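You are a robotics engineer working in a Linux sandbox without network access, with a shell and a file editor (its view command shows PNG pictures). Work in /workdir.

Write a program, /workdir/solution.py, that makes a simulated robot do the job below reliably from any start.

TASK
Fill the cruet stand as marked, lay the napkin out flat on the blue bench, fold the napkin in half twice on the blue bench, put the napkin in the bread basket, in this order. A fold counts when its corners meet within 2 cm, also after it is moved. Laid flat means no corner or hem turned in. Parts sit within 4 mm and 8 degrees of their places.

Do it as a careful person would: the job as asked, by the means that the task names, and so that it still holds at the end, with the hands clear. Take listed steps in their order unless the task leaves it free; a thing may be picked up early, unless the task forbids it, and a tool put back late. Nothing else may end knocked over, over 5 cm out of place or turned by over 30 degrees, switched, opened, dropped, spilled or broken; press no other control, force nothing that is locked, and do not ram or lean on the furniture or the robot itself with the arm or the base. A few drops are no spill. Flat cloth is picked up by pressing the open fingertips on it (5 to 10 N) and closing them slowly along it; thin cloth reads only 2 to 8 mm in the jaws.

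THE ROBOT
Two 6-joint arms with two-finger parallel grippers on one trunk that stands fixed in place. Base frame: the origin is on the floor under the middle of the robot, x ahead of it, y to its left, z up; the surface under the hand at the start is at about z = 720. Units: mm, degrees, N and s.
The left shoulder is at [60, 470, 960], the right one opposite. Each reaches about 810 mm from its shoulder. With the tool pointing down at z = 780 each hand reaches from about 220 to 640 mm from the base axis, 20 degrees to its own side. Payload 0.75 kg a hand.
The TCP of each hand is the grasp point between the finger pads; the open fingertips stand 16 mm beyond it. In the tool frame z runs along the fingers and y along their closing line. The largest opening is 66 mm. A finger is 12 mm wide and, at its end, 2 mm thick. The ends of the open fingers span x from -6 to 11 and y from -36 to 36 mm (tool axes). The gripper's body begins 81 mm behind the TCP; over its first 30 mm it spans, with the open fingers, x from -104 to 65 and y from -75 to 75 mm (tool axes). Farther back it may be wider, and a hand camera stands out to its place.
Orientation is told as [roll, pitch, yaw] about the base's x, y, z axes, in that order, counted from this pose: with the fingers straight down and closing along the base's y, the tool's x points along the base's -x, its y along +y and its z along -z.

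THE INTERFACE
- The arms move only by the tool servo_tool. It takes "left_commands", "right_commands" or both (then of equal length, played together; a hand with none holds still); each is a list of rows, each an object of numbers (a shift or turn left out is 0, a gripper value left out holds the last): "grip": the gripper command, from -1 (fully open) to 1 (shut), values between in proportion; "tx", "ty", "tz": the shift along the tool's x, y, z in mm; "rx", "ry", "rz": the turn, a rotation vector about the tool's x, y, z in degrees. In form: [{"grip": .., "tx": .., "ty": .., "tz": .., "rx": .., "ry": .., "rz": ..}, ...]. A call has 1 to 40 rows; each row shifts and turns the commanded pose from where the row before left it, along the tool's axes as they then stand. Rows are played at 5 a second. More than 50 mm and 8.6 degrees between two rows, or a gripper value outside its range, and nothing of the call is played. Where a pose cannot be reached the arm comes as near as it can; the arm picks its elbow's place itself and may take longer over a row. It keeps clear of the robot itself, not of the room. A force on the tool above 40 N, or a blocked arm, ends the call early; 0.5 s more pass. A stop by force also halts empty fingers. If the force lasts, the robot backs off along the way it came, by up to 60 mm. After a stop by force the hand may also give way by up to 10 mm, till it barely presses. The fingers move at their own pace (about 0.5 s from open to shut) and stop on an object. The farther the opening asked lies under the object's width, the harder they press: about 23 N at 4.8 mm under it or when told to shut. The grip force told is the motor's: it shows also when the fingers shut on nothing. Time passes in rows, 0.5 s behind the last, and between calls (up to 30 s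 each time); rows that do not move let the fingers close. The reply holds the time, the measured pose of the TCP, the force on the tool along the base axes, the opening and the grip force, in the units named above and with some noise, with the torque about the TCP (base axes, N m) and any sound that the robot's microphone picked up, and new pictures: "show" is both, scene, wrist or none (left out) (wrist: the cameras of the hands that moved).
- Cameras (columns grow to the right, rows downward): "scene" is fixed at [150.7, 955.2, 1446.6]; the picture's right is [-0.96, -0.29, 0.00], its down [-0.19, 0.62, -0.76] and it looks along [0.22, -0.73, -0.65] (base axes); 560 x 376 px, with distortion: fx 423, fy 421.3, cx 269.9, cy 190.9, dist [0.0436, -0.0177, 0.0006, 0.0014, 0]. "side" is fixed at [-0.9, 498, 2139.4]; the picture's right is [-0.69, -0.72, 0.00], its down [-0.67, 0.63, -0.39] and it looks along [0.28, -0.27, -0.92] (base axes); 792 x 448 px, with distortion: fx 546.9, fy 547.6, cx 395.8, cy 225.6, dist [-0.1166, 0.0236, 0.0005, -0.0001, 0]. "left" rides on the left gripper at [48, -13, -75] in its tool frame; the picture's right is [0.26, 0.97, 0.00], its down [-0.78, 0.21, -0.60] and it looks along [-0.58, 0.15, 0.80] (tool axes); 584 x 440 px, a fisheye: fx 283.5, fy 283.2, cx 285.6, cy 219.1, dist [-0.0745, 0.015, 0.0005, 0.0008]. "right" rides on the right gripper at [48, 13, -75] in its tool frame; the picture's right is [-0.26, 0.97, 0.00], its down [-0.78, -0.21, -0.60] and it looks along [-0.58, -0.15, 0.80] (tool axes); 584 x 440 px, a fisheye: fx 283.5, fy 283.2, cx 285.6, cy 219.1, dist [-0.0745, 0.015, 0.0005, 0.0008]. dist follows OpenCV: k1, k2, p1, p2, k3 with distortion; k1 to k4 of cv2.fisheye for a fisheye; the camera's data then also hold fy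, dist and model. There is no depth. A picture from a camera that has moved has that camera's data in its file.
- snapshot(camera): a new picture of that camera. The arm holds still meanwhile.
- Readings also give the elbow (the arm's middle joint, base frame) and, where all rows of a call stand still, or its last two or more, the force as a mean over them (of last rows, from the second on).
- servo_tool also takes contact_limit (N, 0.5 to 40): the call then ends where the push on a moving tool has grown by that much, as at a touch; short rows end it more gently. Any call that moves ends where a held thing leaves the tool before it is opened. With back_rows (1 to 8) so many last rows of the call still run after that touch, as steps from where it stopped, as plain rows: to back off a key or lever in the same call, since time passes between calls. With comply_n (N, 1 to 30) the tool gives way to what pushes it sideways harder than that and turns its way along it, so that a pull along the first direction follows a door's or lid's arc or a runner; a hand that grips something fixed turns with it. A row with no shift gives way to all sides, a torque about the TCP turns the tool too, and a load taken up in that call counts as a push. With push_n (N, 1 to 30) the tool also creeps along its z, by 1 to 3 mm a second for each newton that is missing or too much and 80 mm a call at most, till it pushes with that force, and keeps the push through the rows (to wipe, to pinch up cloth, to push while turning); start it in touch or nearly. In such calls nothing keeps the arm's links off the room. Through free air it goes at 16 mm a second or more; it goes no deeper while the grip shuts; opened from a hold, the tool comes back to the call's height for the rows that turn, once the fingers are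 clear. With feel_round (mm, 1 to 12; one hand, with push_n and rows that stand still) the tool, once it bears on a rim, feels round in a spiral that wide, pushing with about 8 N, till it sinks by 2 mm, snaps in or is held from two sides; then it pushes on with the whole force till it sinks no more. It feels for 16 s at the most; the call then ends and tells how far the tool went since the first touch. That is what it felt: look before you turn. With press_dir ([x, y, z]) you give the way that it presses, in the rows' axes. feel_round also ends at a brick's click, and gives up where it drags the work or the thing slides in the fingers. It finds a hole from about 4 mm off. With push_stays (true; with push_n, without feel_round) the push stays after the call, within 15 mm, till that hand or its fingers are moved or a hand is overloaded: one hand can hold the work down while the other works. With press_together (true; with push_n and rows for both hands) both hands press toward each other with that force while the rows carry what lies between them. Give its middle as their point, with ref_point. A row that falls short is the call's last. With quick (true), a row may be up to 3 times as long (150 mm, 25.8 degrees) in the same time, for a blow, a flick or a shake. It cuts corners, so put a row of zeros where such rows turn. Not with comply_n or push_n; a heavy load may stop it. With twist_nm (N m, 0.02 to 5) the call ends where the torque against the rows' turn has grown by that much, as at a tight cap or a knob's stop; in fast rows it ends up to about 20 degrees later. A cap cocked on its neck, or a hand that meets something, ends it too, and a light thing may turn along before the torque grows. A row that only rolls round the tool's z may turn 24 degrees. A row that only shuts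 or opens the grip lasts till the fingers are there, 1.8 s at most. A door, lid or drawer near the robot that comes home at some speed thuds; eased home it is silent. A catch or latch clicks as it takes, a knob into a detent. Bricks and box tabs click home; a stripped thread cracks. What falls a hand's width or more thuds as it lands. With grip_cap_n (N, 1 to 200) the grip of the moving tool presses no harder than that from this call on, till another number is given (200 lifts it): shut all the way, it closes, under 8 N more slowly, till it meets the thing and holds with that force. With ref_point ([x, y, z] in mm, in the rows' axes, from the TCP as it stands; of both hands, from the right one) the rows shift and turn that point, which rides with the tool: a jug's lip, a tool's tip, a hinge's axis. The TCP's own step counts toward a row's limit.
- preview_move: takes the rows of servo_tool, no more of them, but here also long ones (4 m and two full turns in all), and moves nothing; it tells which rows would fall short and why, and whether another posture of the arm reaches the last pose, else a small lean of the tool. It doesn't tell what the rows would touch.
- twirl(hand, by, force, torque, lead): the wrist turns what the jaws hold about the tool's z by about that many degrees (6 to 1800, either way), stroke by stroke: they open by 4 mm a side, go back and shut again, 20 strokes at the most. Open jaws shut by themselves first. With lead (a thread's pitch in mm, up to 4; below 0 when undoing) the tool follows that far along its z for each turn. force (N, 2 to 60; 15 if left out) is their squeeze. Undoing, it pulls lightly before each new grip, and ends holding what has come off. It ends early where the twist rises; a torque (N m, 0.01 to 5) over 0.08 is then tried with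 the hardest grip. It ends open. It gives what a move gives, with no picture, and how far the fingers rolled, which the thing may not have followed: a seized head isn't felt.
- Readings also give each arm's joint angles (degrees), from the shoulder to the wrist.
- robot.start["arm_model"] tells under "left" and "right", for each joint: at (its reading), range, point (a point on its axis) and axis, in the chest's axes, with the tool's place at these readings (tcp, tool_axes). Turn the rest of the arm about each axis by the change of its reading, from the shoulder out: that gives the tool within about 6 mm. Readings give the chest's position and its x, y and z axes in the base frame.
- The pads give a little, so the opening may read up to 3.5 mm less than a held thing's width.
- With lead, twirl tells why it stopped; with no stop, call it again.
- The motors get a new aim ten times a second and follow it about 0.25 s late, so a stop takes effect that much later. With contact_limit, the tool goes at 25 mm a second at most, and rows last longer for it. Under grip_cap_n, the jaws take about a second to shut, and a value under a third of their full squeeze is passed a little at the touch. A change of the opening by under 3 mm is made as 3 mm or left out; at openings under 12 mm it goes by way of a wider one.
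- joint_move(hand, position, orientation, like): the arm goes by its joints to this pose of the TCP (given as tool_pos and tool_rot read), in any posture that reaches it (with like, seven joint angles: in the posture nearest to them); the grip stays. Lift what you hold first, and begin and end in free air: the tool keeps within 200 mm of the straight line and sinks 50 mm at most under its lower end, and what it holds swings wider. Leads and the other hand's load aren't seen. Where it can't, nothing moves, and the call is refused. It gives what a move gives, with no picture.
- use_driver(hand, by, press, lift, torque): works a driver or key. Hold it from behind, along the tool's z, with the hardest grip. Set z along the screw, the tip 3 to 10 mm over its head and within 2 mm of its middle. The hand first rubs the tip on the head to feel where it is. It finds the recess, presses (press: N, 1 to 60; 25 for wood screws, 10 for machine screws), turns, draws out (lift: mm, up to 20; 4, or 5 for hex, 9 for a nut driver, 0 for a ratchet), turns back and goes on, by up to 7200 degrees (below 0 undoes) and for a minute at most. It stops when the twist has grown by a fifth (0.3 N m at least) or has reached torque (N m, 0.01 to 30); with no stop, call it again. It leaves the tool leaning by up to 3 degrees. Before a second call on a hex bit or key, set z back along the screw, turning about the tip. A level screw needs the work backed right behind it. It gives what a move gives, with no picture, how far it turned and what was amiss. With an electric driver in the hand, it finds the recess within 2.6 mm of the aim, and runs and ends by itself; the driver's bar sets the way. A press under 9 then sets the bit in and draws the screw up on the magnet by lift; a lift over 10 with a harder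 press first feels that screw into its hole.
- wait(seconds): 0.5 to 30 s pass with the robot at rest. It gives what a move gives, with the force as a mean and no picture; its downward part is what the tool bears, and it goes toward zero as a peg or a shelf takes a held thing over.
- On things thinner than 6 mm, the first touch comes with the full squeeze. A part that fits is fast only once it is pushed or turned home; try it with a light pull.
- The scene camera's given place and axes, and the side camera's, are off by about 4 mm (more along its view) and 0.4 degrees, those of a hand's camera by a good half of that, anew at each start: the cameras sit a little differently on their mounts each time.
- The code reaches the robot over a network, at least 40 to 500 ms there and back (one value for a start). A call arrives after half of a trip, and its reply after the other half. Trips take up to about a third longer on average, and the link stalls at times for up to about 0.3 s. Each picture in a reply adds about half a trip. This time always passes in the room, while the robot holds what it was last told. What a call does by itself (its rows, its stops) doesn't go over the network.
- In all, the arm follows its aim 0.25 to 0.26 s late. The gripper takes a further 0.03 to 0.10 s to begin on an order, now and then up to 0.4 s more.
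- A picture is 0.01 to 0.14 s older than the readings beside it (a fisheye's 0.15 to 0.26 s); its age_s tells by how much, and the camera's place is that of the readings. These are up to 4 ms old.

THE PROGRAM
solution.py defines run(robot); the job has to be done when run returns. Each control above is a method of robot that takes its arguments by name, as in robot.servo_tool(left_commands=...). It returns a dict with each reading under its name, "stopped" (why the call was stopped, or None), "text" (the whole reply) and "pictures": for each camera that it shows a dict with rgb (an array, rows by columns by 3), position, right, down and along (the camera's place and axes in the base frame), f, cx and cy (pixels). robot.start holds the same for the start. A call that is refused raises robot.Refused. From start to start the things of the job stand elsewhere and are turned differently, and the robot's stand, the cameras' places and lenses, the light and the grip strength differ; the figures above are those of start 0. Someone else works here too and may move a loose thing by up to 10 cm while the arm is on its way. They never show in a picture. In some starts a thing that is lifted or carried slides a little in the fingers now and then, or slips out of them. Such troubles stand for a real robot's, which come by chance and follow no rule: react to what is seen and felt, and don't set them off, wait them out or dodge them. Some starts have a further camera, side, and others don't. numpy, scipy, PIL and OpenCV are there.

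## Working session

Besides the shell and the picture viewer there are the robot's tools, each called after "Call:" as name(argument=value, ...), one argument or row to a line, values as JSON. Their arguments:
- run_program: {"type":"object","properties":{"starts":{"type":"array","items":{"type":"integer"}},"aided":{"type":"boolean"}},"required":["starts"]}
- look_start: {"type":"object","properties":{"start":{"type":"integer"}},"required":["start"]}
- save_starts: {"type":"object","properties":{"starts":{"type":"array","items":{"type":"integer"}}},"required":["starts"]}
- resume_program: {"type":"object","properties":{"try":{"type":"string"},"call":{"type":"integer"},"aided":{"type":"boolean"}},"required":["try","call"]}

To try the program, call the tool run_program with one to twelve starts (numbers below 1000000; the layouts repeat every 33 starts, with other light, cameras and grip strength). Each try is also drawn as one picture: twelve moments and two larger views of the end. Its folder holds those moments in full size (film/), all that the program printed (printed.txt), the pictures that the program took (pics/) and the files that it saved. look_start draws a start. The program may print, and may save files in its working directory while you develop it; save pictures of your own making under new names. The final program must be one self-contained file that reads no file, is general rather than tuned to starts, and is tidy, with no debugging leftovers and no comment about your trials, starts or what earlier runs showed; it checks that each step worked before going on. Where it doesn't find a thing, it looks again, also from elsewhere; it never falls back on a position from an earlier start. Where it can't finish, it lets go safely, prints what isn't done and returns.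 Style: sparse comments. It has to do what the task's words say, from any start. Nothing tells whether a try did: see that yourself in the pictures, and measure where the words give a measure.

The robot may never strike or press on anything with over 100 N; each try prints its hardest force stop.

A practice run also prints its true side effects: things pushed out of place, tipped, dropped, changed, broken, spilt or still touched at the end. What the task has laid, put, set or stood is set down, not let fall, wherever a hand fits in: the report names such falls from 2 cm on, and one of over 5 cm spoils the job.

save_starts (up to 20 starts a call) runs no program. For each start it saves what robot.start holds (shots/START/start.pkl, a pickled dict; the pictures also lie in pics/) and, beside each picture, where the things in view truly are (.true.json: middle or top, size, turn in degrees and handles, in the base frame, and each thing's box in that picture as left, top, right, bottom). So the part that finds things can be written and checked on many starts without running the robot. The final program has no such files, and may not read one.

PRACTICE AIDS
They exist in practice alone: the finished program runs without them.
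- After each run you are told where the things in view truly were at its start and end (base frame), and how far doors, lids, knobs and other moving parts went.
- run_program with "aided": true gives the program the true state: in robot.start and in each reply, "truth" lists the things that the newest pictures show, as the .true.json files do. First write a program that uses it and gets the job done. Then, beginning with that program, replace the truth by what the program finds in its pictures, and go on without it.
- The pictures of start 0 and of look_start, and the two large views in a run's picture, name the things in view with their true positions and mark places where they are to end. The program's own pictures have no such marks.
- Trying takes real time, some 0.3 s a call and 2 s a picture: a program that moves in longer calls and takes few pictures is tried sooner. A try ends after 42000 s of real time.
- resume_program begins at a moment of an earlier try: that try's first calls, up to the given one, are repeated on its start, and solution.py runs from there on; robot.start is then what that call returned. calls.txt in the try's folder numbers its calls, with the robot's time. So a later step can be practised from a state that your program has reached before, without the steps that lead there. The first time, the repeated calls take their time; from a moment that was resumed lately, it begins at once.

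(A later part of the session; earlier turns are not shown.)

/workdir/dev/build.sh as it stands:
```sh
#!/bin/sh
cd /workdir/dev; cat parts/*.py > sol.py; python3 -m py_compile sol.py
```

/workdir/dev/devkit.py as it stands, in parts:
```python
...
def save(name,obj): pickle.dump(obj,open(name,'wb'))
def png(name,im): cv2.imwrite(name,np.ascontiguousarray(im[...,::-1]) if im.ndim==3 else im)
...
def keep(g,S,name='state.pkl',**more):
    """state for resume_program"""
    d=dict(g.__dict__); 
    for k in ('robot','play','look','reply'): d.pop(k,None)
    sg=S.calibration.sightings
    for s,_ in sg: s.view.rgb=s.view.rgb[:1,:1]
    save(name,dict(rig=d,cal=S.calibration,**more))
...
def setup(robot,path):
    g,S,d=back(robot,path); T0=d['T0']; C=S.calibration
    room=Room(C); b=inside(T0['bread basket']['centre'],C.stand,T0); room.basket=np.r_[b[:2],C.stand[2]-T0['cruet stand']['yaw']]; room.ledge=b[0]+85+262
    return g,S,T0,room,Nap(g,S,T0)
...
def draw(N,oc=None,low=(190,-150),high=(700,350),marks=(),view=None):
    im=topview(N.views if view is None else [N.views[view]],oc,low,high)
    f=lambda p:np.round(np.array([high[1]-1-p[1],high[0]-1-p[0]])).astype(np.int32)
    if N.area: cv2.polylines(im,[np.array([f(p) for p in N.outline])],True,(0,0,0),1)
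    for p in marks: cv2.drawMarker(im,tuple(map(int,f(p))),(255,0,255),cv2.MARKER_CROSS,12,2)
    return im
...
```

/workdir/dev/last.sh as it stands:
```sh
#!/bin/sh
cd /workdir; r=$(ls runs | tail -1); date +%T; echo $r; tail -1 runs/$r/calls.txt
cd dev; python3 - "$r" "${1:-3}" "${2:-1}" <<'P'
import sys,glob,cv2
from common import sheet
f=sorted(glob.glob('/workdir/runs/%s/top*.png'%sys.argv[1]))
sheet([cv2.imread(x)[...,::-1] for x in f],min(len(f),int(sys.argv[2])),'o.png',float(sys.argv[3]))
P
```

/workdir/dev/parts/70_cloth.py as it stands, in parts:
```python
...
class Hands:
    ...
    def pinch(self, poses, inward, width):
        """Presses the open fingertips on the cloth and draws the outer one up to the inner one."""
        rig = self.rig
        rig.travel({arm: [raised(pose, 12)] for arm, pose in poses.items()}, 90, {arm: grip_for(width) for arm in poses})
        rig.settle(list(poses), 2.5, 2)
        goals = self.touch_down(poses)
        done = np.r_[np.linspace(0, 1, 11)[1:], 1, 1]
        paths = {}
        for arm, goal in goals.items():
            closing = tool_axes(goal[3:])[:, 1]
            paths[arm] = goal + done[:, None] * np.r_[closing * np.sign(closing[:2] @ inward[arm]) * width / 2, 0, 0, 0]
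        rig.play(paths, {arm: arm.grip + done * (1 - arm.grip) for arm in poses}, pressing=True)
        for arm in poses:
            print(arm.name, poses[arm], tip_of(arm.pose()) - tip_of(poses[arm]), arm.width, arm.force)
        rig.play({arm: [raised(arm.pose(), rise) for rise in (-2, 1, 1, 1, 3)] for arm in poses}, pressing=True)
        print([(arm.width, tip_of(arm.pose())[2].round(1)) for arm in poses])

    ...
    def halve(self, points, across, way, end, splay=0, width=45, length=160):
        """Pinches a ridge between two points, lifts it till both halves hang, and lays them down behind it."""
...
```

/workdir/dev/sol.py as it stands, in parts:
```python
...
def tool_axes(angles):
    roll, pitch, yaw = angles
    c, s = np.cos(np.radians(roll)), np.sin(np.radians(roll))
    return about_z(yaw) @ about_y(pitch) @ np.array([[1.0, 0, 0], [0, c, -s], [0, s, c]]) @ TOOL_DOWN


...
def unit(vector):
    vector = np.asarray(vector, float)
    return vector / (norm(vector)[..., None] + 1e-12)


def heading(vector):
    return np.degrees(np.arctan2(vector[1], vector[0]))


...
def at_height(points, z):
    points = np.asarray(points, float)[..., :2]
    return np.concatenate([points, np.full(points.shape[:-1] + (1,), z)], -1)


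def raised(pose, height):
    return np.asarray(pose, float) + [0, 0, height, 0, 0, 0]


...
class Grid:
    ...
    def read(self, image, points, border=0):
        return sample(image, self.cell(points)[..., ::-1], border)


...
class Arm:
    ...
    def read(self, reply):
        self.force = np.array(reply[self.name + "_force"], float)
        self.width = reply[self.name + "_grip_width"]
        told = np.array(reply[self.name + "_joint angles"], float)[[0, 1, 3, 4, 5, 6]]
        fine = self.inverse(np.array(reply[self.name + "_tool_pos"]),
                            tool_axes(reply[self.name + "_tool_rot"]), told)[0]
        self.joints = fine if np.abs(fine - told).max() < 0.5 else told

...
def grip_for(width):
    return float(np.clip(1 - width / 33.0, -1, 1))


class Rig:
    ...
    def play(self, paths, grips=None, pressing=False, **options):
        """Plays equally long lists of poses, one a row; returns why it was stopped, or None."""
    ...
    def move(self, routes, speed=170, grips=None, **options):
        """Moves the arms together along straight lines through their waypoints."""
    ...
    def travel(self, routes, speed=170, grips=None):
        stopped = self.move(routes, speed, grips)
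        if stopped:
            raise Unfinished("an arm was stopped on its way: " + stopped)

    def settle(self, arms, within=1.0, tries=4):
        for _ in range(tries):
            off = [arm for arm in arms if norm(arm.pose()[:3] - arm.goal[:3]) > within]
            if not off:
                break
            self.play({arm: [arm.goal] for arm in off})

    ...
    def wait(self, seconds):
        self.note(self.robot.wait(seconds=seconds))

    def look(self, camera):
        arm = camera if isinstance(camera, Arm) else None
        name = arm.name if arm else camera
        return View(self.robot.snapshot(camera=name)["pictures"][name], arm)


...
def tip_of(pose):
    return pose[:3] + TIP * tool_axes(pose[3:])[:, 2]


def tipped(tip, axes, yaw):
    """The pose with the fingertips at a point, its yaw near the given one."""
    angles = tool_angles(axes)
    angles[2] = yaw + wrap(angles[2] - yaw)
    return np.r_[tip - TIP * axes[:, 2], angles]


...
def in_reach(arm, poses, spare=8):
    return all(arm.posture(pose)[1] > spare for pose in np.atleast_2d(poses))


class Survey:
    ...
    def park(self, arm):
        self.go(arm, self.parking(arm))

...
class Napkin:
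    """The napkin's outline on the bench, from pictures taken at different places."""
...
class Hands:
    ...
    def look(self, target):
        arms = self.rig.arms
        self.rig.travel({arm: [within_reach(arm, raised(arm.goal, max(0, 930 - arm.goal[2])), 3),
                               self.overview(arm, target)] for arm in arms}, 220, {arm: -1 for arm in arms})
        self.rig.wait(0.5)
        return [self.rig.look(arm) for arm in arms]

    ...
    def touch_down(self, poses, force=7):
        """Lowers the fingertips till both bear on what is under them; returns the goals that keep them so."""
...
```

View /workdir/dev/o.png

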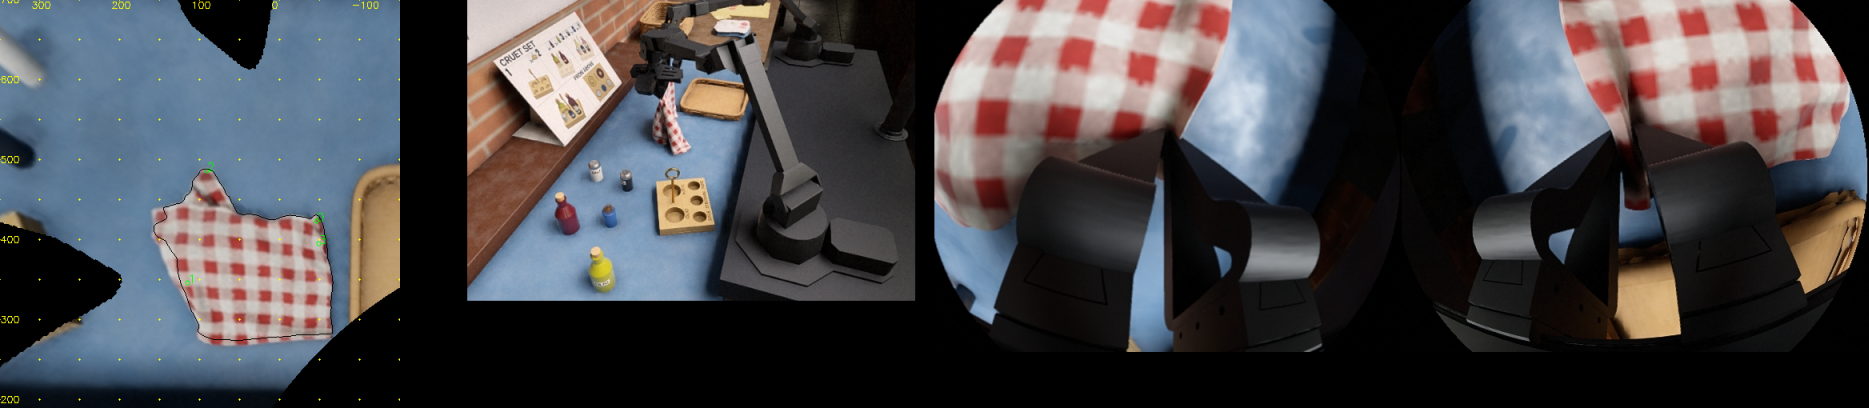

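```bash
cd /workdir
cat > solution.py <<'E'
import sys; sys.path.insert(0,'/workdir/dev')
from devkit import *
def trial(g,H,arm,nap,along,inset,width,force=7,rows=10,tag=''):
    oc=nap()[:,:2]; a=(oc[0]+oc[1])/2; b=(oc[2]+oc[3])/2; u=unit(b-a); n=np.array([-u[1],u[0]]); xy=a+along*u+inset*n
    yaw=heading(n)
    pose=next(p for t in (0,8,16,24) for p in [tipped(at_height(xy,725),tool_axes([0,-t,yaw]),yaw)] if in_reach(arm,p,4))
    g.travel({arm:[raised(pose,60),raised(pose,12)]},150,{arm:grip_for(width)}); g.settle([arm],2.5,2)
    goal=H.touch_down({arm:pose},force)[arm]
    done=np.r_[np.linspace(0,1,rows+1)[1:],1,1]
    g.play({arm:[goal]*len(done)},{arm:arm.grip+done*(1-arm.grip)},pressing=True)
    w1=arm.width; arm.goal=arm.pose(); z=tip_of(arm.pose())[2]
    st=g.move({arm:[raised(arm.goal,70)]},60); w3=arm.width; g.wait(.5); png('top%s.png'%tag,g.look(arm).rgb[:300,100:480])
    print(tag,'w%d F%d rows %d tilt %d z %.1f | w %.1f %.1f'%(width,force,rows,pose[4],z,w1,w3),nap()[:2,2].round(),st and st[:40])
    g.move({arm:[raised(goal,3)]},60,pressing=True); g.play({arm:[raised(goal,3)]*5},{arm:np.linspace(1,grip_for(width),5)},pressing=True); arm.goal=arm.pose(); g.move({arm:[raised(pose,50)]},120)
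def run(robot):
    g,S,T0,room,nap=setup(robot,'038_start0'); L,R=g.arms; H=Hands(g,S,room); H.middle=85
    S.park(L); g.travel({R:[[340,-20,900,0,0,100]]})
    for k,(al,ins,w,f,rows) in enumerate([(150,20,66,7,14),(60,20,66,7,14),(110,25,66,12,14),(170,25,66,4,14),(85,20,55,7,14),(135,20,66,7,28)]): trial(g,H,R,nap,al,ins,w,f,rows,str(k))
E
```

```text
(no output)
```

Call:
resume_program(
  try="038_start0",
  call=266,
  aided=true,
)

```text
start 0: the program crashed; ended at 412 s after 31 calls; force stops 0; side effects: none; picture: runs/040_start0/film.png
truly, at the start (base frame, mm): cruet stand middle [320.0, 361.0, 798.0], turned -67.0 degrees; oil flask middle [430.0, 620.0, 783.0], turned -153.0 degrees; vinegar flask middle [584.0, 507.0, 783.0], turned 114.0 degrees; salt shaker middle [603.0, 321.0, 752.0], turned -137.0 degrees; pepper shaker middle [499.0, 333.0, 752.0], turned 139.0 degrees; toothpick pot middle [489.0, 464.0, 753.0], turned 77.0 degrees; napkin middle [479.0, 103.0, 743.0], its own corners [[418.0, 142.0, 724.0], [473.0, 30.0, 730.0], [584.0, 75.0, 725.0], [467.0, 248.0, 722.0]], 25% lying open; blue bench top [440.0, 110.0, 720.0], turned -90.0 degrees; bread basket top [355.0, -210.0, 726.0], turned -90.0 degrees; bread basket middle [355.0, -210.0, 735.0], turned -90.0 degrees
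truly, at the end (base frame, mm): cruet stand middle [320.0, 361.0, 798.0], turned -67.0 degrees; oil flask middle [430.0, 620.0, 783.0], turned -153.0 degrees; vinegar flask middle [584.0, 507.0, 783.0], turned 114.0 degrees; salt shaker middle [603.0, 321.0, 752.0], turned -137.0 degrees; pepper shaker middle [499.0, 333.0, 752.0], turned 139.0 degrees; toothpick pot middle [489.0, 464.0, 753.0], turned 77.0 degrees; napkin middle [433.0, 42.0, 728.0], its own corners [[383.0, -76.0, 724.0], [416.0, -18.0, 720.0], [592.0, 44.0, 721.0], [556.0, 18.0, 721.0]], 39% lying open; blue bench top [440.0, 110.0, 720.0], turned -90.0 degrees; bread basket top [355.0, -210.0, 726.0], turned -90.0 degrees; bread basket middle [355.0, -210.0, 735.0], turned -90.0 degrees; leaflet middle [827.0, 56.0, 903.0], turned -90.0 degrees
0 w66 F7 rows 14 tilt -7 z 727.7 | w 13.5 2.5 [732. 730.] None
1 w66 F7 rows 14 tilt 0 z 728.2 | w 5.9 3.4 [766. 751.] None
Traceback (most recent call last):
  File "solution.py", line 18, in run
    for k,(al,ins,w,f,rows) in enumerate([(150,20,66,7,14),(60,20,66,7,14),(110,25,66,12,14),(170,25,66,4,14),(85,20,55,7,14),(135,20,66,7,28)]): trial(g,H,R,nap,al,ins,w,f,rows,str(k))
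                                                                                                                                                  ~~~~~^^^^^^^^^^^^^^^^^^^^^^^^^^^^^^^^^^
  File "solution.py", line 6, in trial
    pose=next(p for t in (0,8,16,24) for p in [tipped(at_height(xy,725),tool_axes([0,-t,yaw]),yaw)] if in_reach(arm,p,4))
StopIteration
```

```bash
cd /workdir; dev/last.sh 3 1.2
```

```text
18:02:09
040_start0
297 412.4 s snapshot
```

View /workdir/dev/o.png

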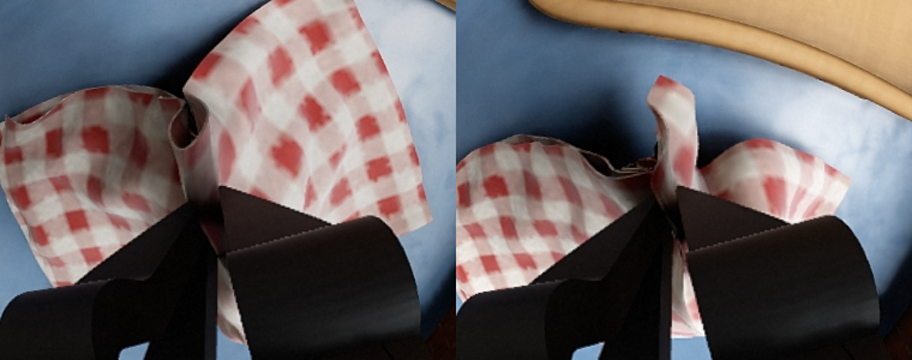

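```bash
cd /workdir
python3 - <<'E'
s=open('/workdir/dev/parts/70_cloth.py').read()
s=s.replace("done = np.r_[np.linspace(0, 1, 11)[1:], 1, 1]","done = np.r_[np.linspace(0, 1, int(width / 4.5) + 1)[1:], 1, 1]")
open('/workdir/dev/parts/70_cloth.py','w').write(s)
E
dev/build.sh
cat > solution.py <<'E'
import sys; sys.path.insert(0,'/workdir/dev')
from devkit import *
def run(robot):
    g,S,T0,room,nap=setup(robot,'038_start0'); L,R=g.arms; H=Hands(g,S,room); H.middle=85; k=0
    def shot():
        nonlocal k
        V=H.look(np.array([380,60.])); oc=nap('free'); png('top%d.png'%k,draw(Napkin(V,room),oc,view=1)); k+=1
        save('log.pkl',dict(views=V,oc=oc)); return oc
    H.halve(np.array([(400,118),(437,9.)]),90,-1,np.array([290,30.]),12,66); shot(); keep(g,S,T0=T0)
    for k,v in enumerate(H.shots): png('top3%d.png'%k,v.rgb)
E
```

```text
(no output)
```

Call:
resume_program(
  try="038_start0",
  call=266,
  aided=true,
)

```text
start 0: the program ran to its end; ended at 407 s after 22 calls; force stops 0; side effects: none; picture: runs/041_start0/film.png
truly, at the start (base frame, mm): cruet stand middle [320.0, 361.0, 798.0], turned -67.0 degrees; oil flask middle [430.0, 620.0, 783.0], turned -153.0 degrees; vinegar flask middle [584.0, 507.0, 783.0], turned 114.0 degrees; salt shaker middle [603.0, 321.0, 752.0], turned -137.0 degrees; pepper shaker middle [499.0, 333.0, 752.0], turned 139.0 degrees; toothpick pot middle [489.0, 464.0, 753.0], turned 77.0 degrees; napkin middle [479.0, 103.0, 743.0], its own corners [[418.0, 142.0, 724.0], [473.0, 30.0, 730.0], [584.0, 75.0, 725.0], [467.0, 248.0, 722.0]], 25% lying open; blue bench top [440.0, 110.0, 720.0], turned -90.0 degrees; bread basket top [355.0, -210.0, 726.0], turned -90.0 degrees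; bread basket middle [355.0, -210.0, 735.0], turned -90.0 degrees
truly, at the end (base frame, mm): cruet stand middle [320.0, 361.0, 798.0], turned -67.0 degrees; oil flask middle [430.0, 620.0, 783.0], turned -153.0 degrees; vinegar flask middle [584.0, 507.0, 783.0], turned 114.0 degrees; salt shaker middle [603.0, 321.0, 752.0], turned -137.0 degrees; pepper shaker middle [499.0, 333.0, 752.0], turned 139.0 degrees; toothpick pot middle [489.0, 464.0, 753.0], turned 77.0 degrees; napkin middle [342.0, 24.0, 725.0], its own corners [[415.0, -56.0, 728.0], [424.0, -41.0, 724.0], [429.0, -41.0, 727.0], [411.0, -38.0, 732.0]], 26% lying open; blue bench top [440.0, 110.0, 720.0], turned -90.0 degrees; bread basket top [355.0, -210.0, 726.0], turned -90.0 degrees; bread basket middle [355.0, -210.0, 735.0], turned -90.0 degrees
25.81483679516349 [np.float64(48.00907917731797), np.float64(45.91447713874902)]
left [398.9 121.2 740.7   0.   12.  108.7] [2.2 0.5 3.5] 4.4 [ 2.7 -0.6 16.6]
right [438.4   4.8 740.4   0.   16.  -71.3] [1.5 3.4 1.5] 3.0 [-3.1 -2.8 10.3]
[(2.9, np.float64(729.5)), (2.9, np.float64(730.0))]
[30, 10] [103, 91] 26; [27, 13] [150, 148] 26; [33, 16] [160, 152] 26; [38, 19] [169, 154] 26; [33, 19] [180, 152] 26; [28, 20] [171, 149] 26; [27, 22] [65, 40] 26; [22, 17] [34, 33] 26; None [2.7, 2.9]
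None
None
free [[412, -58, 728], [421, -43, 724], [426, -43, 727], [408, -40, 732]] 0.26 744.0
```

```bash
cd /workdir; dev/last.sh 4 0.8
```

```text
18:08:00
041_start0
288 406.5 s snapshot
```

View /workdir/dev/o.png

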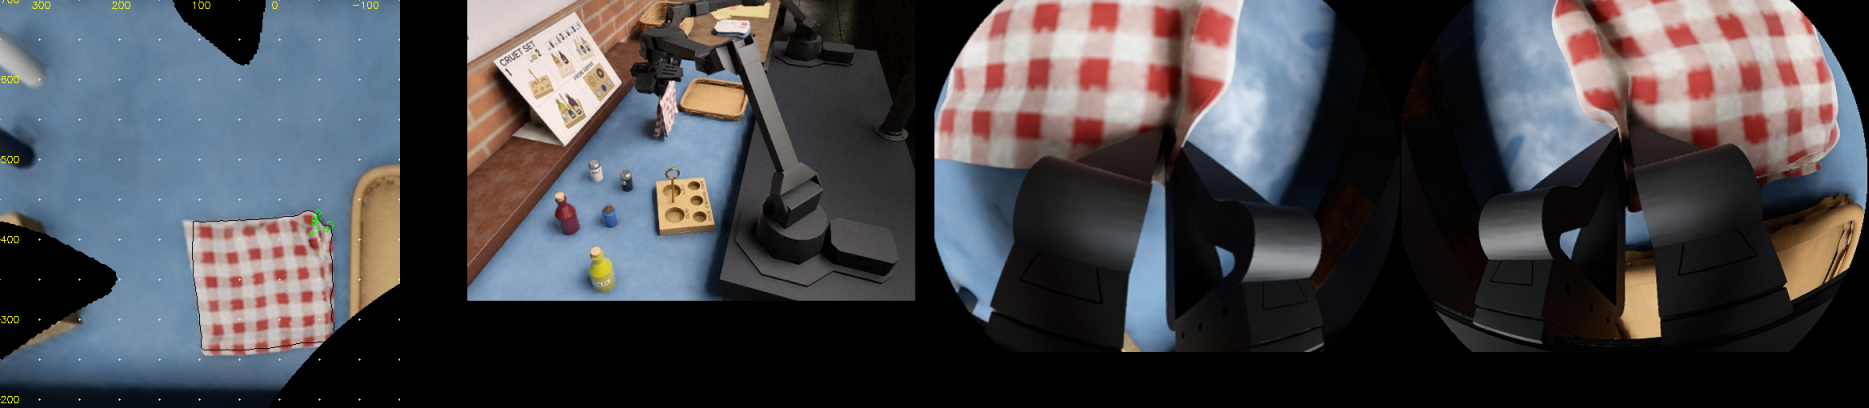

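```bash
cd /workdir; ls dev dev/parts; wc -l dev/parts/*.py; cat solution.py
```

```text
dev:
__pycache__
a1.py
a2.py
a3.py
a4.py
a5.py
a6.py
a7.py
a8.py
a9.py
b1.py
b2.py
b3.py
b4.py
b5.py
b6.py
b7.py
b8.py
build.sh
c1.py
c2.py
c3.py
c4.py
c5.py
c6.py
c7.py
cal.pkl
common.py
d1.py
devkit.py
fric.pkl
kin.py
last.sh
o.png
obs.pkl
parts
s_left.png
s_right.png
s_scene.png
s_side.png
show.py
sol.py
trk.py
zoom.py

dev/parts:
10_base.py
20_stand.py
30_room.py
50_survey.py
60_napkin.py
70_cloth.py
  376 dev/parts/10_base.py
  249 dev/parts/20_stand.py
  119 dev/parts/30_room.py
  120 dev/parts/50_survey.py
   58 dev/parts/60_napkin.py
  193 dev/parts/70_cloth.py
 1115 total
import sys; sys.path.insert(0,'/workdir/dev')
from devkit import *
def run(robot):
    g,S,T0,room,nap=setup(robot,'038_start0'); L,R=g.arms; H=Hands(g,S,room); H.middle=85; k=0
    def shot():
        nonlocal k
        V=H.look(np.array([380,60.])); oc=nap('free'); png('top%d.png'%k,draw(Napkin(V,room),oc,view=1)); k+=1
        save('log.pkl',dict(views=V,oc=oc)); return oc
    H.halve(np.array([(400,118),(437,9.)]),90,-1,np.array([290,30.]),12,66); shot(); keep(g,S,T0=T0)
    for k,v in enumerate(H.shots): png('top3%d.png'%k,v.rgb)
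```

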